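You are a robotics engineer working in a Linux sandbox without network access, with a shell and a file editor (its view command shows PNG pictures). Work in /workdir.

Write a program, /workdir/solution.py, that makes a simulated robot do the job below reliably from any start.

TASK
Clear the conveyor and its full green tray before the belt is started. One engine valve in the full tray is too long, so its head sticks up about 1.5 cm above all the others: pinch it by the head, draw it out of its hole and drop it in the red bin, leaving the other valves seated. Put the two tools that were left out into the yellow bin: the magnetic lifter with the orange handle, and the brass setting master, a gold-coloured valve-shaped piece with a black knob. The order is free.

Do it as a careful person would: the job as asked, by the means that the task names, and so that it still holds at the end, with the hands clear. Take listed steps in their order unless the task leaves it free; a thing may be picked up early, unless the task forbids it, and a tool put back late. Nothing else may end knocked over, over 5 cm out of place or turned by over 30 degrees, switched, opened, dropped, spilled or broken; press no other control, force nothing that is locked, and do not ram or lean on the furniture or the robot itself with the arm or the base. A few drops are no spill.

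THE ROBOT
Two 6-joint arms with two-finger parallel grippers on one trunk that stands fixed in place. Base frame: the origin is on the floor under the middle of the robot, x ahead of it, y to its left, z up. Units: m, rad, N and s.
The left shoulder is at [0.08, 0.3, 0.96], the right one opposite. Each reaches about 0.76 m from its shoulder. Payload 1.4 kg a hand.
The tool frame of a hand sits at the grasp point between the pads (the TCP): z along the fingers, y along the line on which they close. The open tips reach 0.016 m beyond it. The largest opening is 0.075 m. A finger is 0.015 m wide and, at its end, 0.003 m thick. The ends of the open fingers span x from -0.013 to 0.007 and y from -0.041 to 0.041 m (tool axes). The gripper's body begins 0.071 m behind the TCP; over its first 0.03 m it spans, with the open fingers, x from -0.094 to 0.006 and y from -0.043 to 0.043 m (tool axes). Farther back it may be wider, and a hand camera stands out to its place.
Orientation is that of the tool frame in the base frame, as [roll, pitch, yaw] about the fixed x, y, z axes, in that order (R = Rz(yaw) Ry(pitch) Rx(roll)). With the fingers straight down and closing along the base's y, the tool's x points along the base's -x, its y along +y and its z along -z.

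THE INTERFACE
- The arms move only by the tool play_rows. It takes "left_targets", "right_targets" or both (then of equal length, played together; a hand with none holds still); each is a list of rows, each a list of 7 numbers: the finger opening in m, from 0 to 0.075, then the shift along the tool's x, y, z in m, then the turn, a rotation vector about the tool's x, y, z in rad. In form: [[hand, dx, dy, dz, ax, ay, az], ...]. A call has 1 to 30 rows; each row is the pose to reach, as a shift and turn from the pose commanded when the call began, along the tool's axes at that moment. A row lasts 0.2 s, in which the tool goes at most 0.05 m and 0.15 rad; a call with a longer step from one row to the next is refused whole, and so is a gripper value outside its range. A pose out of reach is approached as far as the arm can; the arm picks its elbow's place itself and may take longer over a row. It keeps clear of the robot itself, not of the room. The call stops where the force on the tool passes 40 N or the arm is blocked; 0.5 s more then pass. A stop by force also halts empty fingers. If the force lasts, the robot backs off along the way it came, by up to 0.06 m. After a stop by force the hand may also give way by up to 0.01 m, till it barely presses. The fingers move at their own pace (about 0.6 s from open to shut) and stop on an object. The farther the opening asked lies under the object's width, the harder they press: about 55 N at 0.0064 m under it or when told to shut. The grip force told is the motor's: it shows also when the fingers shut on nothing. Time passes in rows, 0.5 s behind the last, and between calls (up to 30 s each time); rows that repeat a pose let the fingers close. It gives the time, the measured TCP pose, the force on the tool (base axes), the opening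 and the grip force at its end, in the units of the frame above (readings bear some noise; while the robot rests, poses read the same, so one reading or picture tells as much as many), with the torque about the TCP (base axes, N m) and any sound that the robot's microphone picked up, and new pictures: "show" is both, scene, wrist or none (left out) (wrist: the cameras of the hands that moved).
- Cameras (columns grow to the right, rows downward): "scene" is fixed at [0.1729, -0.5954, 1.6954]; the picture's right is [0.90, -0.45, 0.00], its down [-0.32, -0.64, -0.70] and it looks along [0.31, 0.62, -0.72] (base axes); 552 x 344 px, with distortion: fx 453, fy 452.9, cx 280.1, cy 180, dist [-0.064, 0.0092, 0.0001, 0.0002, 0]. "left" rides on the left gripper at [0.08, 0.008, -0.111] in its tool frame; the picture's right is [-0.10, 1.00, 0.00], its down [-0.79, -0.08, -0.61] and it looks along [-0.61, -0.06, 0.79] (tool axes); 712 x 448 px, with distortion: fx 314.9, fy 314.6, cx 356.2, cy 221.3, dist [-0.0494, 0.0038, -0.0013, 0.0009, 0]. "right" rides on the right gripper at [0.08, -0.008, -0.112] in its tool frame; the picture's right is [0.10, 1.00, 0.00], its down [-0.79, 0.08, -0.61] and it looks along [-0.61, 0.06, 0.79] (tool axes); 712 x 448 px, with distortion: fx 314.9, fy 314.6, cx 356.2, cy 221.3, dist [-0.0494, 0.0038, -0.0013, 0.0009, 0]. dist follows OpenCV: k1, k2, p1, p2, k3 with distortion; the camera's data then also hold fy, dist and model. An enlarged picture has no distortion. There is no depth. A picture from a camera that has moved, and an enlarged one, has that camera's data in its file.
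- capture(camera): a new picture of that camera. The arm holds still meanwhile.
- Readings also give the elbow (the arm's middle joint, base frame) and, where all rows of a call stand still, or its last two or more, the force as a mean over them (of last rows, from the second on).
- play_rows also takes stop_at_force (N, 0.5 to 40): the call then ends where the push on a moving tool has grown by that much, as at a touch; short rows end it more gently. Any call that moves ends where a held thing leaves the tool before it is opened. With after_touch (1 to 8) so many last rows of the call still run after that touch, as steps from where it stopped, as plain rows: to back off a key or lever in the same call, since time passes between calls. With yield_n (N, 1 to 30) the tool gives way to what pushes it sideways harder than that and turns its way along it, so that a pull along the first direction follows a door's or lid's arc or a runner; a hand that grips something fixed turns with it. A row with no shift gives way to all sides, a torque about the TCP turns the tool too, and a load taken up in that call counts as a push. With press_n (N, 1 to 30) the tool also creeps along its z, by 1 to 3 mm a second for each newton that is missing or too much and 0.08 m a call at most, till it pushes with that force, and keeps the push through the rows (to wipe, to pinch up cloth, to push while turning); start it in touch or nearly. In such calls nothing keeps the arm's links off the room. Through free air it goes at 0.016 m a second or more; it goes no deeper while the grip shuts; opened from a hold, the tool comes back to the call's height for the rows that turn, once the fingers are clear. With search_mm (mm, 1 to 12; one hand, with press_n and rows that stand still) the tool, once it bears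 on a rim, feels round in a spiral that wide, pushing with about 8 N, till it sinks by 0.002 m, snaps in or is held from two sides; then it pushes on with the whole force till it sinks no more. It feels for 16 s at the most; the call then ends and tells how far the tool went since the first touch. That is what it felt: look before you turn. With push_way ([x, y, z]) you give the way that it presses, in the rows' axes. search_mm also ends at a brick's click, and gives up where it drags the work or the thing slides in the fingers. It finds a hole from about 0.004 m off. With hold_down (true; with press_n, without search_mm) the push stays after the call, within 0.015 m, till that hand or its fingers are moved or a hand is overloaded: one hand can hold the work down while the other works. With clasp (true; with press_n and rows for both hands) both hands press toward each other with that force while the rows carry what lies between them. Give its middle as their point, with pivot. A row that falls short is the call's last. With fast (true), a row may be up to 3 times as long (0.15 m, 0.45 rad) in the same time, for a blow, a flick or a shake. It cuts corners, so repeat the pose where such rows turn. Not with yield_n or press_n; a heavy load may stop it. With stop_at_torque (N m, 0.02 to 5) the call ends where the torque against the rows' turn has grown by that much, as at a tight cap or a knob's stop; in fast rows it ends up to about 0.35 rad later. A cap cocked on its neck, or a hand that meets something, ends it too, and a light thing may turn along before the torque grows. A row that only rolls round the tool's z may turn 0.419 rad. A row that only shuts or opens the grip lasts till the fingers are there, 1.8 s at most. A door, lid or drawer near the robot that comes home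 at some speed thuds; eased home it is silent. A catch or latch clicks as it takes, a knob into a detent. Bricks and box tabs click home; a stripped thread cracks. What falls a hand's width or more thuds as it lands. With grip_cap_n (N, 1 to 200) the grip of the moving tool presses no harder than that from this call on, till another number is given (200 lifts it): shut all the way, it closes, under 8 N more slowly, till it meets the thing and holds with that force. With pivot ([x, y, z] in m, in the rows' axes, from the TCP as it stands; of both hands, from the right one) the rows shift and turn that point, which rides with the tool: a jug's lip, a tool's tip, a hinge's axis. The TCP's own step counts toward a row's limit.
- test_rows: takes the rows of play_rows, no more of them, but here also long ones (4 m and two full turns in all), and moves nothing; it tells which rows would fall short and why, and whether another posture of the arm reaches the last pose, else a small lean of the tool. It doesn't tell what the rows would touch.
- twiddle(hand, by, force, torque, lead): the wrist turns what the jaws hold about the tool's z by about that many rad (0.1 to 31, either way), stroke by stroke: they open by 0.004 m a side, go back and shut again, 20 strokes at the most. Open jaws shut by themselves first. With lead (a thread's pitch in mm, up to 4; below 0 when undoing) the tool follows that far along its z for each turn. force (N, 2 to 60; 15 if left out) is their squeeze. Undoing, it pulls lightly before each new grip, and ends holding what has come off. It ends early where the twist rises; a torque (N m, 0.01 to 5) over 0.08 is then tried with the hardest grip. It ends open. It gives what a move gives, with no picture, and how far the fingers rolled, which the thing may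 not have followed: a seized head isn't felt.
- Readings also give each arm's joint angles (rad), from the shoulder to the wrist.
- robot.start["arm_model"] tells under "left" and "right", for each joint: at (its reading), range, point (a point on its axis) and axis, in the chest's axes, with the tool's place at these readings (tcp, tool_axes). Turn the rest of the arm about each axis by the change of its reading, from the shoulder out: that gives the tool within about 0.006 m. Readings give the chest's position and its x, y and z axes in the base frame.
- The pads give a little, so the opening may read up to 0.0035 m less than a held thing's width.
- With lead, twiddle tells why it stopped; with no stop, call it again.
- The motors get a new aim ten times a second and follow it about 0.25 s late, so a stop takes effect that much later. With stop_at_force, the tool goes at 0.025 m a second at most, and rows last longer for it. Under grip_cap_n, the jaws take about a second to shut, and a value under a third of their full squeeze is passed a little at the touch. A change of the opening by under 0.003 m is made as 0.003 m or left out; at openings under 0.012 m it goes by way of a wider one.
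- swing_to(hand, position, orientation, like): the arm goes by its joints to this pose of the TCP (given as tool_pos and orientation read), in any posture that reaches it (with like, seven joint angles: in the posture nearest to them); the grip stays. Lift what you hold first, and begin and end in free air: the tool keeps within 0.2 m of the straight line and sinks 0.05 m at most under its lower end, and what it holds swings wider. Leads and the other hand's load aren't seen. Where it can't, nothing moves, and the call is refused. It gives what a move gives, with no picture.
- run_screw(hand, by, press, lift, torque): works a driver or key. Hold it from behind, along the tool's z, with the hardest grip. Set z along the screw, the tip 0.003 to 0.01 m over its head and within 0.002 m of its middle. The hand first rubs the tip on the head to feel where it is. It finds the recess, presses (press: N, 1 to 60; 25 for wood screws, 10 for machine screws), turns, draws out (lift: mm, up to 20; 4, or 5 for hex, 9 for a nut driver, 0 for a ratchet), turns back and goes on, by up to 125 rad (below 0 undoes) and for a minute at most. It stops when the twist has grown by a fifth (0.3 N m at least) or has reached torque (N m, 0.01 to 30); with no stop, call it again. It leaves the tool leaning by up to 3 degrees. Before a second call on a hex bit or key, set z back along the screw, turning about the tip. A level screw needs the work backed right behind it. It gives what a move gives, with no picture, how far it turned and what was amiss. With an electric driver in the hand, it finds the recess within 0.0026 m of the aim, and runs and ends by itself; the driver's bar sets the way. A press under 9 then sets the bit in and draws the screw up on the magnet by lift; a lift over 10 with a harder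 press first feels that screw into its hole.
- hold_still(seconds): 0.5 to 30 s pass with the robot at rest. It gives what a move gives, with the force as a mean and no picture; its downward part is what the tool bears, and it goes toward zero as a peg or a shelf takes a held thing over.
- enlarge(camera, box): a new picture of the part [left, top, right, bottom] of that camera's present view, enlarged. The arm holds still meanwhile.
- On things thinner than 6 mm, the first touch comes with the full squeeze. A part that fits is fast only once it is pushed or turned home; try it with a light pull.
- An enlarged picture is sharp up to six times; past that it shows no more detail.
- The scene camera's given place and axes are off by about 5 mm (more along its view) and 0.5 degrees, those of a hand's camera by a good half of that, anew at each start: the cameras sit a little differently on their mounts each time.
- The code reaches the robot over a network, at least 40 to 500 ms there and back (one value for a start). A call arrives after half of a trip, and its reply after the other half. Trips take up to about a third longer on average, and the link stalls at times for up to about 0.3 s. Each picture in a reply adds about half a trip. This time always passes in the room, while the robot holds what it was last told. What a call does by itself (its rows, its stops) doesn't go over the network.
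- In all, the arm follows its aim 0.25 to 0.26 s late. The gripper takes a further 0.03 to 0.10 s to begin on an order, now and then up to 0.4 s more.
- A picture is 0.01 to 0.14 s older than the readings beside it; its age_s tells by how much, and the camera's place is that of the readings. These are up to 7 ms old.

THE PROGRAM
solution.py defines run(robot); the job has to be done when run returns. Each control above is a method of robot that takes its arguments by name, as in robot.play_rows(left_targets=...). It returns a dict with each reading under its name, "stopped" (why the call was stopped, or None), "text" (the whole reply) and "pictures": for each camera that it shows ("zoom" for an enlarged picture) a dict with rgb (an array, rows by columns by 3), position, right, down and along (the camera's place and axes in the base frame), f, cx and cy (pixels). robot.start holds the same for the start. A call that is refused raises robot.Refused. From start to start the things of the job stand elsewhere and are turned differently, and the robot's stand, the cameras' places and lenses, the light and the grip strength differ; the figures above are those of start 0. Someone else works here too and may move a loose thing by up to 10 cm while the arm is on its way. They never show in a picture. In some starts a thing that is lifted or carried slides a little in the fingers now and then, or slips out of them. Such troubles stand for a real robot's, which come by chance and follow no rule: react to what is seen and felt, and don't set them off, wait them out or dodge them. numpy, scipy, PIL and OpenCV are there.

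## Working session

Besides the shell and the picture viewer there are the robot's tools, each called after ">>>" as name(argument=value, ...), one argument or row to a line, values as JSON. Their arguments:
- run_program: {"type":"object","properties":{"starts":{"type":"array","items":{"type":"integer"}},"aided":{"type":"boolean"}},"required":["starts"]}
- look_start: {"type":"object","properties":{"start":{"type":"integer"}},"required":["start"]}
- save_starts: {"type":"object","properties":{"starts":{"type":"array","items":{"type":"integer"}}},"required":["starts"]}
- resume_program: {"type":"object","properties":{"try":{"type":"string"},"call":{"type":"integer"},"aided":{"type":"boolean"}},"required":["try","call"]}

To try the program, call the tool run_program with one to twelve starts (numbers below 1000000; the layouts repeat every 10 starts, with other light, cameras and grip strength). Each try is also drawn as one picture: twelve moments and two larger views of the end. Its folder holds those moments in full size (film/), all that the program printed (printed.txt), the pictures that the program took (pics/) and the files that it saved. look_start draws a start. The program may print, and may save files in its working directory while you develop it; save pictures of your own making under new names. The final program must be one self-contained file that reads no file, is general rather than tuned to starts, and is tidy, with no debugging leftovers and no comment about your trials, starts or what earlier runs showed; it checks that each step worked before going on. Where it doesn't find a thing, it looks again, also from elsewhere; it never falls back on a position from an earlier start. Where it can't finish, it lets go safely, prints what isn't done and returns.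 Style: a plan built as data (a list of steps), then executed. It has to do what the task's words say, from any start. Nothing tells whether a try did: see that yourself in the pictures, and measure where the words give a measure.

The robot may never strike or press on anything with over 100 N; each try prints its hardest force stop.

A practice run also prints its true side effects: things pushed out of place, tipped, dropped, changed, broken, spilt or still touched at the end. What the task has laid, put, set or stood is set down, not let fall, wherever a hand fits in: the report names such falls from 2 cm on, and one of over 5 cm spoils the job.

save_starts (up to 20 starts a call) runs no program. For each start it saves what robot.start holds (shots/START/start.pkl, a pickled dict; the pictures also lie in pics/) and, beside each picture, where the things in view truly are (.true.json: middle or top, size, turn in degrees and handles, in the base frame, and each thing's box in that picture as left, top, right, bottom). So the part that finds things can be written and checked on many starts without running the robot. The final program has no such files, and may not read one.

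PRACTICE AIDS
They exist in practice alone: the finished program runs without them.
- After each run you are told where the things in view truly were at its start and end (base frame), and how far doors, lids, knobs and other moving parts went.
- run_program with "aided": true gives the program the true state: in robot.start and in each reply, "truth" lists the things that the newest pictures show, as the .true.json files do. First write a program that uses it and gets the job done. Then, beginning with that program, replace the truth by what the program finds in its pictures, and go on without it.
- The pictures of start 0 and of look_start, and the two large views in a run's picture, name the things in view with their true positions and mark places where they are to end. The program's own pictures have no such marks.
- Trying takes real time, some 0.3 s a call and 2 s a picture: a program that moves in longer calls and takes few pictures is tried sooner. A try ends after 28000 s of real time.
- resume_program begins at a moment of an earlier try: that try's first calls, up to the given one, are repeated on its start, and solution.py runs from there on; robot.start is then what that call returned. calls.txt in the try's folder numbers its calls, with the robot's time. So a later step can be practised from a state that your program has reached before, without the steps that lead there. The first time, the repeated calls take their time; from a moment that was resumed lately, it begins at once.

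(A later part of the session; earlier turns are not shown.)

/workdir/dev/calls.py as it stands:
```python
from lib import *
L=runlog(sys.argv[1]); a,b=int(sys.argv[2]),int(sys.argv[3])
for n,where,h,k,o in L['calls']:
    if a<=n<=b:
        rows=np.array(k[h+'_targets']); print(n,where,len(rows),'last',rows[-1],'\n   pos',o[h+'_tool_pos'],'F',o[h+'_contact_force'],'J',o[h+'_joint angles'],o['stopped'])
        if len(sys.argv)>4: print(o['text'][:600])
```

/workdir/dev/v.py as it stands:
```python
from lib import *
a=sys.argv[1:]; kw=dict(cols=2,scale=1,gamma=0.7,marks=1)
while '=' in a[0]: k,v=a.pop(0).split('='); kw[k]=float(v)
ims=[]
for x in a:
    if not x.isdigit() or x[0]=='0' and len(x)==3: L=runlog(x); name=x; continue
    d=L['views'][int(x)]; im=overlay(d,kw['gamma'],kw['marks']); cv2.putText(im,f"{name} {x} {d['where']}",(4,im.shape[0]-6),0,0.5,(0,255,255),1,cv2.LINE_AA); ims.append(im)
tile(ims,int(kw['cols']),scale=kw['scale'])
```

```bash
cd /workdir; f() { awk -v a=$2 -v b=$3 '{n=substr($0,2,3)+0; if(n>=a&&n<=b) print}' runs/$1/dbg.txt | grep -v "fit_bin" | cut -c1-140; }; f 019_start36 104 116 | grep -v "fit_rod magn"; cd dev; python3 calls.py 019_start36 110 114 | cut -c1-200
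```

```text
[104  472.6] grip 0 -> 0.0 41.1
[105  473.6] view 36 stow [0.4569 0.3111 0.9169] 0.0
[105  473.6] SABOTAGE brass setting master (0.438, 0.25, 0, 0.012)
[105  473.6] PRINT put the master into the yellow bin: sabotaged
[107  477.9] view 37 stow>find_rod>outlooks [0.4363 0.2709 0.9983] 0.0
[107  477.9] fit_rod brass  [0.4606 0.2829 0.8145 1.4866 0.108 ] 0.61
[107  477.9] fit_rod brass  [0.4606 0.2828 0.8148 1.493  0.1687] 0.63
[107  477.9] plan_grasp left [ 0.08    0.0112  0.2156  0.1168 -1.      0.0176] 13.68
[107  477.9] plan_release [ 0.0713  0.1206 -1.65   -0.0035  0.0121 -0.0004] z [ 0.08 -0.09 -0.99] 4.02
[107  477.9] plan_grasp left [ 0.08    0.0099 -0.3138  0.0887  1.      0.0176] 13.01
[107  477.9] plan_release [-0.0362  0.0136  1.466   0.0012  0.016   0.0006] z [ 0.09 -0.3  -0.95] 2.95
[107  477.9] plan_grasp left [ 0.0754  0.0062  0.076  -0.0003 -1.      0.0356] 0.95
[107  477.9] plan_grasp left [ 0.0743  0.0068 -0.1679 -0.0172  1.      0.0356] 1.49
[107  477.9] plan_grasp left [ 0.0745  0.0065  0.0587 -0.0032 -1.      0.0336] 1.09
[107  477.9] plan_grasp left [ 0.08    0.0057 -0.0915  0.0052  1.      0.0356] 1.4
[107  477.9] plan_grasp left [ 0.0787  0.0125  0.1131  0.3624 -1.      0.0354] 57.51
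[107  477.9] plan_grasp left [ 0.0654  0.0073 -0.076   0.0026  1.      0.0356] 59.05
[107  477.9] plan_grasp left [ 0.08    0.0101  0.123  -0.2346 -1.      0.0356] 59.33
[107  477.9] plan_grasp left [ 0.08    0.0098 -0.0929 -0.2179  1.      0.0356] 59.64
[108  509.4] grip 0 -> 0.0 41.6
[111  520.3] settle 1 calls err [ 0.1 -0.1  1.3] 0.4 F [0.8 0.2 1.5]
[112  525.7] PRINT put the master into the yellow bin: the left arm fell short of its aim
[113  527.7] PRINT put the master into the yellow bin: the left arm fell short of its aim
[116  532.6] view 38 stow>find_rod>outlooks [0.4444 0.3214 1.0017] 0.0
[116  532.6] fit_rod brass  [0.4581 0.2818 0.8145 1.5121 0.108 ] 0.59
[116  532.6] fit_rod brass  [0.4582 0.2813 0.8168 1.5134 0.1297] 0.53
[116  532.6] plan_grasp left [ 0.08    0.0067  0.0995  0.1015 -1.      0.0176] 33.34
[116  532.6] plan_release [ 0.0156  0.0629 -1.6554 -0.0031  0.0163  0.002 ] z [ 0.08 -0.04 -1.  ] 3.53
[116  532.6] plan_grasp left [ 0.08    0.0059 -0.0324 -0.0007  1.      0.0176] 33.49
[116  532.6] plan_release [-0.0354  0.0063  1.3898 -0.0029  0.0143  0.0018] z [ 0.18 -0.03 -0.98] 3.72
[116  532.6] plan_grasp left [ 0.0754  0.0062  0.076  -0.0003 -1.      0.0356] 0.95
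[116  532.6] plan_grasp left [ 0.0722  0.0069 -0.1593 -0.0095  1.      0.0356] 1.45
[116  532.6] plan_grasp left [ 0.0763  0.0061  0.0796  0.0008 -1.      0.0352] 1.31
[116  532.6] plan_grasp left [ 0.08    0.0057 -0.0896  0.0004  1.      0.0356] 1.63
[116  532.6] plan_grasp left [ 0.0676  0.0077  0.1032  0.0405 -1.      0.0356] 56.23
[116  532.6] plan_grasp left [ 0.0692  0.0071 -0.0315  0.0053  1.      0.0356] 56.31
[116  532.6] plan_grasp left [ 0.0691  0.0073  0.0091 -0.002  -1.      0.0176] 57.78
[116  532.6] plan_grasp left [ 0.0652  0.0076 -0.1038  0.0334  1.      0.0176] 58.51
110 stow>pick>rake>go 18 last [ 0.    -0.033  0.006  0.043  0.188  0.08  -1.662] 
   pos [0.4188, 0.2987, 0.8973] F [0.4, -1.7, 1.3] J [-0.185, 0.272, 0.0, 1.885, 0.838, 1.422, 1.351] None
111 stow>pick>rake 5 last [ 0.    -0.005  0.007  0.04   0.001  0.006 -0.   ] 
   pos [0.4194, 0.2993, 0.8582] F [0.8, 0.2, 1.5] J [-0.185, 0.333, 0.0, 1.974, 0.686, 1.422, 1.351] None
112 stow>pick>rake 23 last [ 0.    -0.002 -0.067  0.044 -0.002  0.007 -0.001] 
   pos [0.4273, 0.2963, 0.8368] F [-15.4, 3.6, 13.9] J [-0.169, 0.593, 0.0, 1.676, 0.972, 1.433, 1.353] None
113 back_off 6 last [ 0.     0.012  0.005 -0.075 -0.    -0.    -0.   ] 
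   pos [0.4719, 0.293, 0.8875] F [-0.7, -0.2, -1.9] J [-0.148, 0.487, 0.0, 1.623, 0.904, 1.422, 1.388] None
114 back_off 2 last [ 0.     0.003 -0.004 -0.026 -0.    -0.    -0.   ] 
   pos [0.4718, 0.293, 0.9143] F [-0.5, -0.2, -3.1] J [-0.148, 0.463, 0.0, 1.553, 0.998, 1.421, 1.389] None
```

```bash
cd /workdir/dev; python3 v.py 019_start30 41 42 43 44; grep "fit_rod\|view" ../runs/019_start30/dbg.txt | sed -n '/view 41 /,/view 60 /p' | grep fit_rod | cut -c1-100
```

```text
[140  544.4] fit_rod brass  [ 0.5748  0.0531  0.8509 -2.4403  0.8084] 0.27
[146  581.6] fit_rod brass  [ 0.6104  0.0345  0.8492 -1.016   0.8314] 0.29
[148  594.9] fit_rod brass  [ 0.6221  0.0354  0.8181 -0.9495  0.2238] 0.31
[150  606.6] fit_rod brass  [0.5422 0.0809 0.8428 1.3888 0.646 ] 0.29
[152  620.5] fit_rod brass  [0.6198 0.14   0.8227 0.9758 0.2191] 0.28
[156  646.3] fit_rod brass  [ 0.5406  0.0872  0.8465  1.5325 -0.5207] 0.25
[158  659.9] fit_rod brass  [ 0.5992  0.0342  0.8496 -1.4399  0.765 ] 0.3
[160  673.6] fit_rod brass  [ 0.6233  0.0357  0.8151 -0.9275  0.1109] 0.32
```

View /tmp/m.png

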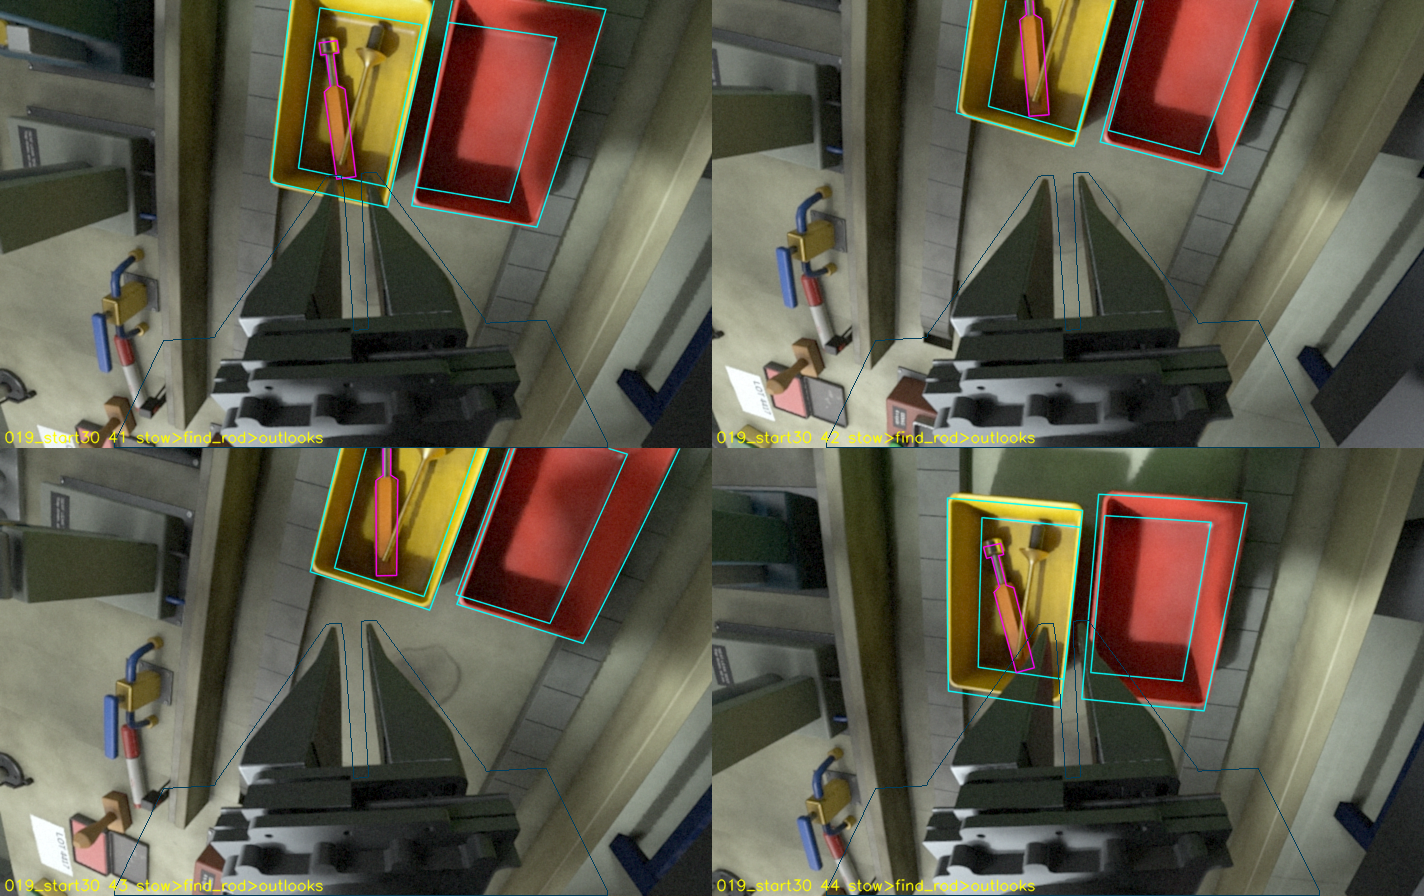

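```bash
cd /workdir; wc -l src/*.py; cat src/a_head.py src/b_vision.py
```

```text
  212 src/a_head.py
  379 src/b_vision.py
  214 src/c_arm.py
  314 src/d_cell.py
  392 src/e_job.py
 1511 total
"""Clear the conveyor: the two tools go into the yellow bin, the long valve into the red bin.

The joint readings are off by several degrees, so each hand first calibrates itself: its camera
against its own fingers, and its joints against the lattice of valve heads in the tray. Things are
found by fitting their shapes to pictures, poses are chosen by a small collision-checked search,
and every step is checked by sight or by the grip before the next one begins.
"""
import copy
from collections import namedtuple
from dataclasses import dataclass
from functools import cached_property

import cv2
import numpy as np
from scipy import ndimage
from scipy.optimize import least_squares
from scipy.spatial import cKDTree
from scipy.spatial.transform import Rotation

# ---------------------------------------------------------------- shapes (m)

BELT_Z = 0.805                        # top of the conveyor's bed
CHAIN_Z = 0.820                       # top of its two chains
HEADS_Z = 0.929                       # rims of the seated valves' heads
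HEAD_RADIUS = 0.014
LEAST_RISE, MOST_RISE = 0.006, 0.016  # how far a long valve may stand out
HEAD_SPACING = 0.03312                # to the nearest heads, along the tray's diagonals
HEADS_SPAN = np.array([0.350, 0.4465])   # between the outermost heads, across and along the belt
TRAY_HALF = np.array([0.197, 0.247])
BIN_RIM = np.array([0.079, 0.0515])   # half length and half width
BIN_BASE = np.array([0.074, 0.0465])
BIN_FLOOR_Z, BIN_RIM_Z = BELT_Z + 0.004, BELT_Z + 0.059
# Strips along the conveyor: distance from its middle line, half width, top.
STRIPS = [(-0.140, 0.020, CHAIN_Z), (0.140, 0.020, CHAIN_Z),  # chains
          (-0.220, 0.012, 0.870), (0.220, 0.012, 0.870),      # guide rails
          (0.440, 0.200, 1.020)]                              # controls and fixtures behind it

# Edges of a finger that its camera sees: tool x, distance behind the pad's face, tool z.
FINGER_EDGES = np.array([[[7.0, 1.7, 13.2], [7.5, 6.4, -14.5]], [[7.5, 6.4, -14.5], [9.1, 18.9, -46.4]],
                         [[-6.5, 0.0, 15.7], [-18.0, 0.0, 2.5]], [[-18.0, 0.0, 2.5], [-38.3, 1.0, -23.2]]]) / 1000
# Its front and back outline from the tip up: tool x, thickness, tool z.
FINGER_OUTLINE = np.array([[[5, 2.5, 16], [7, 6.5, -14], [8, 19, -46], [8, 27, -68]],
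                           [[-6.5, 2.5, 16], [-38, 9, -23], [-64, 18, -48], [-90, 22, -68]]]) / 1000
FINGER_TIP = np.array([-0.001, 0.0, 0.016])
WIDE_OPEN = 0.075
HEAD_OPENING = 0.044                  # fits round one head and between its neighbours
HEAD_PINCH = np.array([-0.001, 0.0, 0.0105])  # where the lowest such head lies between the pads (tool axes)
LET_GO = 0.010                        # how far the fingers open to let go
DRAW = 0.105                          # brings the long valve's tip out of its hole
UP = np.array([0.0, 0.0, 1.0])


RED, ORANGE, YELLOW, BRASS, BLACK, STEEL, GREY = range(7)      # colour classes
Part = namedtuple("Part", "start end radius colour taper", defaults=[0.0])


@dataclass(frozen=True, eq=False)
class Rod:
    """A long round thing, made of parts that are given from its tip on."""
    name: str
    parts: tuple
    mark: Part                        # the stretch whose colour tells it from other things
    grip_span: tuple                  # where along it the fingers may close: from, best, to
    grip_width: float
    rest_height: float                # of its middle, and its slope, when it lies on a flat
    rest_slope: float
    easy_fall: float                  # how far its higher end may well sink when it is let go

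    @property
    def length(self):
        return self.parts[-1].end

    @property
    def shank(self):
        return max(self.parts, key=lambda part: part.end - part.start)

    @cached_property
    def outline(self):
        """Points of the outline. Columns: the part, the place from the middle, the offset across, and at a
        part's end the way out along the axis and how far its round face and its taper reach that way."""
        rows = []
        for k, (start, end, radius, _, taper) in enumerate(self.parts):
            rows += [(k, place, side * radius, 0, 0, 0)
                     for place in np.arange(start + taper + 0.001, end, 0.003) for side in (-1, 1)]
            for way, place, slant in ((-1, start + taper, taper), (1, end, 0)):
                covered = self.parts[k + way].radius if 0 <= k + way < len(self.parts) else -1
                rows += [(k, place, share * radius, way, radius * np.sqrt(1 - share ** 2), slant * (1 - abs(share)))
                         for share in (-0.8, -0.6, -0.4, 0, 0.4, 0.6, 0.8) if abs(share) * radius > covered + 0.001]
        return (np.array(rows) - [0, self.length / 2, 0, 0, 0, 0]).T

    def balls(self, middle, axis):
        """Centres and radii of balls that fill the thing, from its tip on."""
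        rows = sorted((place, part.radius) for part in self.parts
                      for place in np.arange(part.end, part.start + part.taper, -0.007))
        places, radii = np.array(rows).T
        places = np.clip(places, 0.4 * radii, self.length - 0.4 * radii) - self.length / 2
        return middle + places[:, None] * axis, radii


LIFTER = Rod("magnetic lifter",
             (Part(0, .010, .008, STEEL), Part(.010, .037, .0033, STEEL), Part(.037, .122, .0095, ORANGE, .004)),
             Part(.045, .115, .005, ORANGE), (.052, .065, .108), .018, .009, 0.0, .008)
MASTER = Rod("brass setting master",
             (Part(0, .092, .0028, BRASS), Part(.092, .103, .014, BRASS, .009), Part(.103, .122, .006, BLACK)),
             Part(.108, .119, .003, BLACK), (.030, .068, .080), .0056, .0095, 0.108, .008)
VALVE = Rod("long valve", (Part(0, .099, .0028, STEEL), Part(.099, .110, .014, STEEL, .009)),
            Part(.040, .100, .0015, GREY), (.030, .070, .085), .0056, .0085, 0.102, .025)
TOOLS = LIFTER, MASTER
BIN_COLOURS = {"red": RED, "yellow": YELLOW}


class Setback(Exception):
    """A step did not work out; it may be tried again."""


# ---------------------------------------------------------------- geometry

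def unit(v):
    return v / np.maximum(np.linalg.norm(v, axis=-1, keepdims=True), 1e-9)


def dot(a, b):
    return (a * b).sum(-1)


def ramp(x, zero, one):
    return np.clip((x - zero) / (one - zero), 0, 1)


def turn(axis, angle):
    vectors = np.asarray(axis, float) * np.asarray(angle, float)[..., None]
    return Rotation.from_rotvec(vectors.reshape(-1, 3)).as_matrix().reshape(vectors.shape + (3,))


def apply(R, v):
    return (R @ np.asarray(v, float)[..., None])[..., 0]


def inverse(R):
    return np.swapaxes(R, -1, -2)


def rotation_vector(R):
    return Rotation.from_matrix(R).as_rotvec()


def angle_about(axis, a, b):
    return np.arctan2(dot(axis, np.cross(a, b)), dot(a, b) - dot(a, axis) * dot(b, axis))


def direction(yaw, slope=0.0):
    yaw, slope = np.broadcast_arrays(yaw, slope)
    return np.stack([np.cos(yaw) * np.cos(slope), np.sin(yaw) * np.cos(slope), np.sin(slope)], -1)


def rod_pose(middle, axis):
    x, y, z = axis.T
    return np.concatenate([middle, np.array([np.arctan2(y, x), np.arcsin(np.clip(z, -1, 1))]).T], -1)


def frame(x, towards_z):
    """Axes with the given x, whose z is as near as it can be to towards_z."""
    y = unit(np.cross(towards_z, x))
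    return np.stack([np.broadcast_to(x, y.shape), y, np.cross(x, y)], -1)


def leaning(heading, lean, spin=0.0):
    """Tool axes: fingers down, then leant towards the heading and spun about their own line."""
    return turn(UP, heading) @ turn([0, 1, 0], np.pi - np.asarray(lean)) @ turn(UP, spin)


def to_local(points, origin, yaw):
    return (points[..., :2] - origin[:2]) @ turn(UP, yaw)[:2, :2]


def combinations(*values):
    return np.stack(np.meshgrid(*values, indexing="ij"), -1).reshape(-1, len(values))


def flat_grid(low, high, z, step):
    xs, ys = np.arange(low[0], high[0], step), np.arange(low[1], high[1], step)
    return combinations(xs, ys, [z]).reshape(len(xs), len(ys), 3)


def search(cost, seeds, spread, rounds=8, batch=300):
    """Minimise cost over rows of parameters, by shrinking random steps from the best rows so far."""
    random = np.random.default_rng(0)
    rows = np.array(seeds, float, ndmin=2)
    costs = np.concatenate([cost(part) for part in np.array_split(rows, 1 + len(rows) // 1000)])
    for k in range(rounds):
        best = np.argsort(costs)[:max(4, 24 - 4 * k)]
        steps = random.normal(size=(batch, rows.shape[1])) * random.uniform(0.2, 1, (batch, 1))
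        tried = rows[random.choice(best, batch)] + steps * spread * 0.75 ** k
        rows, costs = np.vstack([rows[best], tried]), np.concatenate([costs[best], cost(tried)])
    return rows[costs.argmin()], costs.min()


def finger_points(opening):
    """Points along both fingers' edges, in tool axes."""
    edges = np.concatenate([np.linspace(a, b, 5, endpoint=False)
                            for line in FINGER_OUTLINE for a, b in zip(line, line[1:])] + [FINGER_OUTLINE[:, -1]])
    finger = np.vstack([edges * [1, 0, 1], edges]) + np.asarray(opening)[..., None, None] * [0, 0.5, 0]
    return finger, finger * [1, -1, 1]


def hand_balls():
    """Centres (tool axes) and radii of balls that fill the gripper's body, the wrist and the camera."""
    groups = [(combinations(np.linspace(-0.086, 0.0, 7), [-0.038, 0.038], [-0.080]), 0.009),
              (combinations([-0.086, 0.0], np.linspace(-0.025, 0.025, 5), [-0.080]), 0.009),
              (np.array([[-0.044, 0, -0.115]]), 0.040), (np.array([[-0.044, 0, -0.175]]), 0.060),
              (np.array([[0.045, 0, -0.130]]), 0.022), (np.array([[0.085, 0, -0.118]]), 0.032)]
    return np.vstack([g for g, _ in groups]), np.concatenate([np.full(len(g), r) for g, r in groups])

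# ---------------------------------------------------------------- pictures

class View:
    """A picture with its camera. Pixels that show the hand itself are blind."""

    def __init__(self, picture):
        self.rgb = np.asarray(picture["rgb"], np.float32)
        self.size = np.array(self.rgb.shape[1::-1])
        self.position = np.array(picture["position"], float)
        axes = np.column_stack([picture["right"], picture["down"], picture["along"]])
        self.axes = Rotation.from_matrix(axes).as_matrix()
        self.focal = np.array([picture["f"], picture.get("fy", picture["f"])])
        self.centre = np.array([picture["cx"], picture["cy"]])
        self.dist = np.array(picture.get("dist", np.zeros(5)), float)
        self.blind = np.zeros(self.rgb.shape[:2], np.uint8)

    def placed(self, position, axes):
        view = copy.copy(self)
        view.position, view.axes = position, axes
        return view

    def silhouette(self, solids):
        """The pixels that show the solids, each a set of corners."""
        pixels = np.zeros_like(self.blind)
        for corners in solids:
            cv2.fillConvexPoly(pixels, cv2.convexHull(np.rint(self.project(corners)).astype(np.int32)), 1)
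        return pixels

    def without(self, pixels, margin):
        """The view, blind also at those pixels and so many more round them."""
        view = copy.copy(self)
        view.blind = self.blind | cv2.dilate(pixels, np.ones((2 * margin + 1,) * 2))
        for cached in ("smooth", "green", "tone", "classes"):
            vars(view).pop(cached, None)
        return view

    def distort(self, n):
        k1, k2, p1, p2, k3 = self.dist
        x, y = np.clip(n[..., 0], -2, 2), np.clip(n[..., 1], -2, 2)
        r2 = x * x + y * y
        k = 1 + r2 * (k1 + r2 * (k2 + r2 * k3))
        return np.stack([x * k + 2 * p1 * x * y + p2 * (r2 + 2 * x * x),
                         y * k + p1 * (r2 + 2 * y * y) + 2 * p2 * x * y], -1)

    def project(self, points):
        c = (points - self.position) @ self.axes
        return self.distort(c[..., :2] / np.maximum(c[..., 2:], 1e-3)) * self.focal + self.centre

    def on_plane(self, pixels, z):
        n = target = (pixels - self.centre) / self.focal
        for _ in range(8):
            n = n + target - self.distort(n)
        rays = np.concatenate([n, np.ones_like(n[..., :1])], -1) @ self.axes.T
        return self.position + rays * (z - self.position[2]) / np.minimum(rays[..., 2:], -1e-3)

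    def sample(self, image, points):
        """The image's values at the points; NaN where they are not seen."""
        pixels = self.project(points).reshape(-1, 2).astype(np.float32)
        rows = np.resize(pixels, (1 + len(pixels) // 1024, 1024, 2))
        values = cv2.remap(image, rows, None, cv2.INTER_LINEAR, borderValue=(np.nan,) * 4)
        return values.reshape((-1,) + image.shape[2:])[:len(pixels)].reshape(points.shape[:-1] + image.shape[2:])

    def sees(self, points, elevation=0.0):
        steep = unit(self.position - points)[..., 2] > np.sin(np.radians(elevation))
        return steep & np.isfinite(self.sample(self.green, points))

    @cached_property
    def smooth(self):
        return np.where(self.blind[..., None] > 0, np.float32("nan"), cv2.GaussianBlur(self.rgb, (0, 0), 0.8))

    @cached_property
    def green(self):
        r, g, b = np.moveaxis(self.smooth, -1, 0)
        return (g - (r + b) / 2) / (g + 12)

    @cached_property
    def tone(self):
        return np.sqrt(self.smooth + 4)

    @cached_property
    def classes(self):
        """How far each pixel belongs to each colour class. Brass mirrors what is near, so any warm hue will do."""
        r, g, b = np.moveaxis(self.smooth, -1, 0)
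        strength, hue = (r - b) / (r + 10), (g - b) / np.maximum(r - b, 1)
        vivid = ramp(strength, 0.36, 0.54)
        return np.stack([ramp(strength, 0.28, 0.42) * ramp(hue, 0.32, 0.22),
                         vivid * ramp(hue, 0.20, 0.28) * ramp(hue, 0.54, 0.46),
                         vivid * ramp(hue, 0.40, 0.50) * ramp(hue, 1.35, 1.10),
                         vivid * ramp(hue, 0.08, 0.20) * ramp(hue, 1.35, 1.10),
                         ramp(r / np.median(self.rgb[..., 0]), 0.85, 0.5) * ramp(strength, 0.55, 0.4),
                         ramp(self.green, 0.35, 0.22),
                         ramp(np.ptp(self.smooth, axis=-1) / (self.smooth.max(-1) + 10), 0.45, 0.33)], -1)


def camera_offset(shots):
    """How far a hand's camera sits off its stated place, from (view in tool axes, opening) pairs."""
    lines = []
    for view, opening in shots:
        tone = cv2.GaussianBlur(np.sqrt(view.rgb + 4), (0, 0), 1.0)
        gx, gy = cv2.Sobel(tone, -1, 1, 0) / 8, cv2.Sobel(tone, -1, 0, 1) / 8
        for side in (-1, 1):
            for a, b in FINGER_EDGES:
                points = (np.linspace(a, b, 12) + [0, opening / 2, 0]) * [1, side, 1]
                ends = view.project(points[[0, -1]])
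                dx, dy = unit(ends[1] - ends[0]).tolist()
                edge = np.linalg.norm(gx * dy - gy * dx, axis=2) - np.linalg.norm(gx * dx + gy * dy, axis=2)
                lines.append((view, points, np.maximum(edge, 0) / (np.abs(edge) + 0.5)))
    offset = np.zeros(3)
    for step, counts in ((0.001, (8, 8, 8)), (0.0003, (4, 4, 4))):
        steps = combinations(*(np.arange(-n, n + 1) for n in counts)) * [step, step, 2.5 * step]
        tried = offset + steps @ shots[0][0].axes.T
        fit = sum(np.nansum(view.sample(edge, points - tried[:, None]), 1) for view, points, edge in lines)
        offset = tried[fit.argmax()]
    return offset


# ---------------------------------------------------------------- the tray's lattice of heads

@dataclass
class Lattice:
    """Where the tray has holes, or would have if it went on: one of them, and the yaw of its short side."""
    origin: np.ndarray
    yaw: float

    @property
    def steps(self):
        return HEAD_SPACING * direction(self.yaw + np.pi / 4 + np.array([0, np.pi / 2]))

    def nearest(self, points):
        return self.origin + np.round((points - self.origin) @ self.steps.T / HEAD_SPACING ** 2) @ self.steps

    def in_view(self, view, elevation):
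        middle = self.nearest(np.clip(view.on_plane(view.size / 2, HEADS_Z), self.origin - 0.2, self.origin + 0.2))
        holes = middle + combinations(np.arange(-18, 19), np.arange(-18, 19)) @ self.steps
        return holes[view.sees(holes, elevation)]


def head_blobs(view):
    """Rough middles of the round, non-green patches of a head's size."""
    grid = flat_grid((0.2, -0.9), (0.95, 0.6), HEADS_Z, 0.001)
    seen = view.sees(grid, 20)
    green = np.nan_to_num(view.sample(view.green, grid))
    level = cv2.blur(cv2.dilate(cv2.blur(green, (3, 3)), np.ones((35, 35))), (15, 15))
    metal = (green < 0.5 * level) | (level < 0.12) | ~seen
    depth = cv2.GaussianBlur(cv2.distanceTransform(metal.astype(np.uint8), cv2.DIST_L2, 5), (0, 0), 2)
    peaks = (depth == cv2.dilate(depth, np.ones((21, 21)))) & (depth > 7) & (depth < 17)
    return grid[peaks & (cv2.erode(seen.astype(np.uint8), np.ones((15, 15))) > 0)]


def largest_lattice(points):
    """The largest set of points that is a square lattice seen in perspective, and their places in it."""
    best = np.zeros(0, int), np.zeros((0, 2))
    flat, tried = points[:, :2].copy(), np.zeros(len(points), bool)
    for seed in range(len(points) if len(points) > 8 else 0):
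        distances, around = cKDTree(flat).query(flat[seed], 5)
        arms = flat[around[1:]] - flat[seed]
        order = np.argsort(np.arctan2(arms[:, 1], arms[:, 0]))
        lopsided = np.abs(arms[order[:2]] + arms[order[2:]]).max() > 0.008
        if tried[seed] or lopsided or distances[1] < 0.022 or distances[4] > 0.045:
            continue
        members, places = np.r_[seed, around[1:][order]], np.array([[0., 0], [1, 0], [0, 1], [-1, 0], [0, -1]])
        for _ in range(12):
            if len(members) > 8:
                mapping = cv2.findHomography(flat[members], places)[0]
            else:
                affine = np.linalg.lstsq(np.c_[flat[members], np.ones(len(members))], places, rcond=None)[0]
                mapping = np.vstack([affine.T, [0, 0, 1]])
            if mapping is None:
                break
            mapped = cv2.perspectiveTransform(flat[None], mapping)[0]
            whole = np.round(mapped)
            fits = (np.linalg.norm(mapped - whole, axis=1) < 0.16) & (cKDTree(places).query(whole)[0] < 2.1)
            if fits.sum() <= len(members):
                break
            members, places = np.flatnonzero(fits), whole[fits]
        tried[members] = True
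        if len(members) > len(best[0]):
            best = members, places
    return best


def head_middles(view, holes, reach=0.004):
    """Fit a circle to the outline of the head over each hole: the middles, and which were found."""
    outward = direction(np.linspace(0, 2 * np.pi, 36, endpoint=False))
    radii = HEAD_RADIUS + np.arange(-reach, reach, 0.0004)
    profiles = view.sample(view.green, holes[:, None, None] + outward[:, None] * radii[:, None])
    middles, found = holes.copy(), np.zeros(len(holes), bool)
    for k, profile in enumerate(profiles):
        seen = np.isfinite(profile).all(1)
        if seen.sum() < 24:
            continue
        tray, metal = np.percentile(profile[seen].max(1), 60), np.median(profile[seen, 0])
        first = (profile > (tray + metal) / 2).argmax(1)
        spokes = np.flatnonzero(seen & (first > 0))
        if tray - metal < 0.08 or len(spokes) < 18:
            continue
        before, after = profile[spokes, first[spokes] - 1], profile[spokes, first[spokes]]
        edge = radii[first[spokes] - 1] + 0.0004 * ((tray + metal) / 2 - before) / (after - before)
        terms, weights = np.c_[outward[spokes, :2], np.ones(len(spokes))], np.ones(len(spokes))
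        for _ in range(5):
            circle = np.linalg.lstsq(terms * weights[:, None], edge * weights, rcond=None)[0]
            misfit = edge - terms @ circle
            weights = 1 / np.hypot(1, misfit / 0.0005)
        found[k] = (np.abs(misfit) < 0.001).sum() >= 17 and abs(circle[2] - HEAD_RADIUS) < 0.002
        middles[k, :2] += circle[:2]
    return middles, found


def align(view, holes, pixels):
    """The view, placed so that the pixels look at the holes."""
    def moved(x):
        return view.placed(view.position + x[:3], Rotation.from_rotvec(x[3:]).as_matrix() @ view.axes)

    def misfit(x):
        return np.r_[(moved(x).on_plane(pixels, HEADS_Z) - holes)[:, :2].ravel() / 0.0005, x[:3] / 0.02, x[3:] / 0.1]

    return moved(least_squares(misfit, np.zeros(6), loss="soft_l1", x_scale=[0.01] * 3 + [0.05] * 3).x)


def lock_on_heads(view, lattice):
    """Place a nearly right view by the seated heads: the view and those heads, or None."""
    view = max((view.placed(view.position + rise * UP, view.axes) for rise in (0, -0.004, 0.004, -0.008, 0.008)),
               key=lambda guess: head_middles(guess, lattice.in_view(guess, 17))[1].sum())
    for reach in (0.005, 0.003):
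        holes = lattice.in_view(view, 17)
        middles, found = head_middles(view, holes, reach)
        if found.sum() < 7:
            return None
        view = align(view, holes[found], view.project(middles[found]))
    return view, holes[found]


def discover_lattice(view):
    """Find the lattice with nothing known of it: the view, placed to suit, and the lattice, or None."""
    blobs = head_blobs(view)
    members, places = largest_lattice(blobs)
    if len(members) < 10:
        return None
    heads, places = blobs[members], places - np.round(places.mean(0))
    diagonal = np.angle(np.vdot((places - places.mean(0)) @ [1, 1j], (heads - heads.mean(0)) @ [1, 1j, 0]))
    holes = places @ Lattice(None, diagonal - np.pi / 4).steps
    origin = (heads - holes).mean(0)
    return align(view, origin + holes, view.project(heads)), Lattice(origin, diagonal % (np.pi / 2) - np.pi / 4)


def unpatterned(view, lattice):
    """A grey picture of what does not repeat from one hole of the tray to the next."""
    points = view.on_plane(np.dstack(np.meshgrid(*map(np.arange, view.size))), HEADS_Z)
    differences = np.sort([np.linalg.norm(view.sample(view.tone, points + shift) - view.tone, axis=-1)
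                           for shift in combinations([-1, 0, 1], [-1, 0, 1]) @ lattice.steps], 0)
    return np.dstack([(np.nan_to_num(np.fmax.reduce(differences[:4])) + 6) ** 2] * 3)


def standing_out(view, holes):
    """Per hole: 1 if its head is seen to stand out, -1 if it is seen seated, else 0."""
    sight = unit(holes - view.position)
    away = unit(sight * [1, 1, 0])
    verdicts = np.zeros(len(holes))
    for guess in np.linspace(MOST_RISE, 0, 6):
        middles, found = head_middles(view, holes + guess * UP)
        rise = guess - dot(middles - holes, away) * sight[:, 2] / dot(sight, away)
        found &= (np.abs(np.cross(away, middles - holes)[:, 2]) < 0.002) & (rise < MOST_RISE + 0.002)
        verdicts[found] = np.sign(rise[found] - 0.6 * LEAST_RISE)
    return verdicts * (view.sees(holes, 30) & ~view.sees(holes, 62))


# ---------------------------------------------------------------- bins and rods

def outline_evidence(view, points, outward, colours, far_side=None):
    """How well each point shows as the sharp edge of a patch of its colour; NaN where it is not seen.

    With points beyond the patch's far side, a mere blend of what lies on its two sides does not count.
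    """
    inside, outside = (view.sample(view.classes, points + k * outward)[:, np.arange(len(colours)), colours]
                       for k in (-1, 1))
    inner, outer, farther = view.sample(view.tone, np.stack([points + k * outward for k in (-1, 1, 2.5)]))
    texture = np.nan_to_num(np.linalg.norm(farther - outer, axis=-1))
    if far_side is not None:
        span = np.nan_to_num(view.sample(view.tone, far_side) - outer)
        outer = outer + span * ramp(dot(inner - outer, span), 0, dot(span, span) + 1e-6)[..., None]
    step = np.maximum(np.linalg.norm(inner - outer, axis=-1) - texture, 0)
    return inside * (0.5 * (1 - outside) + (0.5 + 0.5 * outside) * step / (step + 0.7))


def agreement(evidence, piece):
    """How well an outline shows as a whole, from 0 to 1: each piece has to. Four pieces make a part."""
    pieces = np.unique(piece).astype(int)
    members = pieces[:, None] == piece
    weights = members.sum(1) ** 0.7
    weights /= np.sqrt(np.bincount(pieces // 4, weights))[pieces // 4]
    means = np.nan_to_num(evidence, nan=0.2) @ members.T / members.sum(1)
    return np.exp(np.average(np.log(means + 0.05), 1, weights)) - 0.05


def bin_evidence(view, colour, poses, margin):
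    """Per pose (x, y, yaw, how much higher it stands to this camera): how well the bin's rim shows."""
    places = np.vstack([combinations([-1, 1], np.linspace(-0.75, 0.75, 8), [0]),
                        combinations([-1, 1], np.linspace(-0.85, 0.85, 10), [0])[:, [1, 0, 2]]])
    axes = inverse(turn(UP, poses[:, 2]))
    rim = (poses[:, [0, 1, 3]] + BIN_RIM_Z * UP)[:, None] + places * [*BIN_RIM, 0] @ axes
    found = outline_evidence(view, rim, margin * np.trunc(places) @ axes, np.full(len(places), colour))
    return agreement(found, np.repeat(range(4), [8, 8, 10, 10]))


def fit_bin(view, colour, corners, known=None):
    """The bin's best pose within the corners, rather near the known one, and how well it shows there."""
    grid = flat_grid(corners.min(0), corners.max(0), BIN_RIM_Z - 0.015, 0.008)
    cover = cv2.blur(np.nan_to_num(view.sample(view.classes, grid)[..., colour]), (6, 6))
    places = grid.reshape(-1, 3)[np.argsort(-cover.ravel())[:300]]
    seeds = [[x, y, yaw, 0] for x, y, _ in places for yaw in np.radians(np.arange(0, 180, 12))]

    def cost(poses):
        moved = 0 if known is None else np.linalg.norm((poses - known) * [1, 1, 0.07, 0], axis=1)
        return (0.15 * ramp(moved, 0.01, 0.05) + 0.05 * (poses[:, 3] / 0.01) ** 2
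                - 0.3 * bin_evidence(view, colour, poses, 0.006) - 0.7 * bin_evidence(view, colour, poses, 0.002))

    pose, _ = min((search(cost, rows, [0.012, 0.012, 0.12, 0.008], rounds=12, batch=200)
                   for rows in (seeds, known) if rows is not None), key=lambda option: option[1])
    return pose, bin_evidence(view, colour, pose[None], 0.002)[0]


def rod_evidence(view, rod, poses):
    """Per pose (x, y, z, yaw, slope): how well the rod's parts show, each by its sides and ends."""
    part, place, offset, way, face, taper = rod.outline
    axis = direction(poses[:, 3], poses[:, 4])[:, None]
    centres = poses[:, None, :3] + place[:, None] * axis
    sight = unit(centres - view.position)
    across = unit(np.cross(axis, sight))
    onward = way[:, None] * np.cross(sight, across)
    reach = np.maximum(face * np.abs(dot(axis, sight)), taper * np.abs(dot(axis, onward)))
    points = centres + offset[:, None] * across + reach[..., None] * onward
    margin = np.maximum(0.0012, 1.6 * np.linalg.norm(poses[:, :3] - view.position, axis=1) / view.focal[0])
    outward = margin[:, None, None] * (1.3 * onward + (np.sign(offset) * (way == 0))[:, None] * across)
    far_side = None
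    if rod.shank.colour == STEEL:     # with no colour of its own, the edge of a shadow would pass for it
        far_side = np.where(way[:, None], points + outward, 2 * centres - points - outward)
    found = outline_evidence(view, points, outward, [rod.parts[int(k)].colour for k in part], far_side)
    return agreement(found, 4 * part + np.where(way, 2 + (way > 0), offset > 0)) * ramp(margin, 0.0034, 0.0026)


def mark_evidence(view, rod, poses):
    """Per pose: how much of the rod's mark shows. From near its own line, a rod tells nothing."""
    start, end, radius, colour, _ = rod.mark
    axis, sight = direction(poses[:, 3], poses[:, 4]), unit(poses[:, :3] - view.position)
    centres = poses[:, :3] + (np.linspace(start, end, 8) - rod.length / 2)[:, None, None] * axis
    points = centres + np.array([-radius, 0, radius])[:, None, None, None] * unit(np.cross(axis, sight))
    shown = np.nan_to_num(view.sample(view.classes, points)[..., colour]).max(0).mean(0)
    return shown * ramp(np.abs(dot(axis, sight)), 0.9, 0.65)


def rod_seeds(view, rod, corners, height, slopes):
    """Poses of the rod with its middle at the height, wherever the picture has lines of its colour."""
    grid = flat_grid(corners.min(0), corners.max(0), height, 0.001)
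    tone = view.sample(view.tone, grid)
    gx, gy = np.nan_to_num(np.gradient(tone, axis=(0, 1)))
    twice = ((gx + 1j * gy) ** 2).sum(-1)
    twice = ndimage.gaussian_filter(twice / (np.abs(twice) + 0.1), 2 + 500 * rod.grip_width / 2)[::3, ::3]
    grid = grid[::3, ::3]
    weight = (np.abs(twice) * np.nan_to_num(view.sample(view.classes, grid)[..., rod.shank.colour])).ravel()
    best = np.argsort(-weight)[:np.clip((weight > 0.04).sum(), 1, 2500)]
    places, level = grid.reshape(-1, 3)[best], direction(np.angle(twice).ravel()[best] / 2 + np.pi / 2)
    rising = unit(np.cross(level, np.cross(view.position - places, level)))    # keeps the line's look
    seeds = []
    for way, slope in combinations([-1, 1], slopes):
        share = np.clip(np.sin(slope) / rising[:, 2:], -1, 1)
        seeds.append(rod_pose(places, way * np.sqrt(1 - share ** 2) * level + share * rising))
    return np.vstack(seeds)


def fit_rod(view, rod, seeds, spread, doubt):
    """The rod's best pose near the seeds, and how well it shows there, less the doubt about that pose."""
    pose, cost = search(lambda poses: doubt(poses) - rod_evidence(view, rod, poses), seeds, spread, rounds=10)
    return pose, -cost


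def change(poses, pose):
    """How much the rod's poses differ from one, in centimetres or the like turn."""
    return np.linalg.norm((poses - pose)[:, [0, 1, 3]] / [0.01, 0.01, 0.15], axis=1)
```

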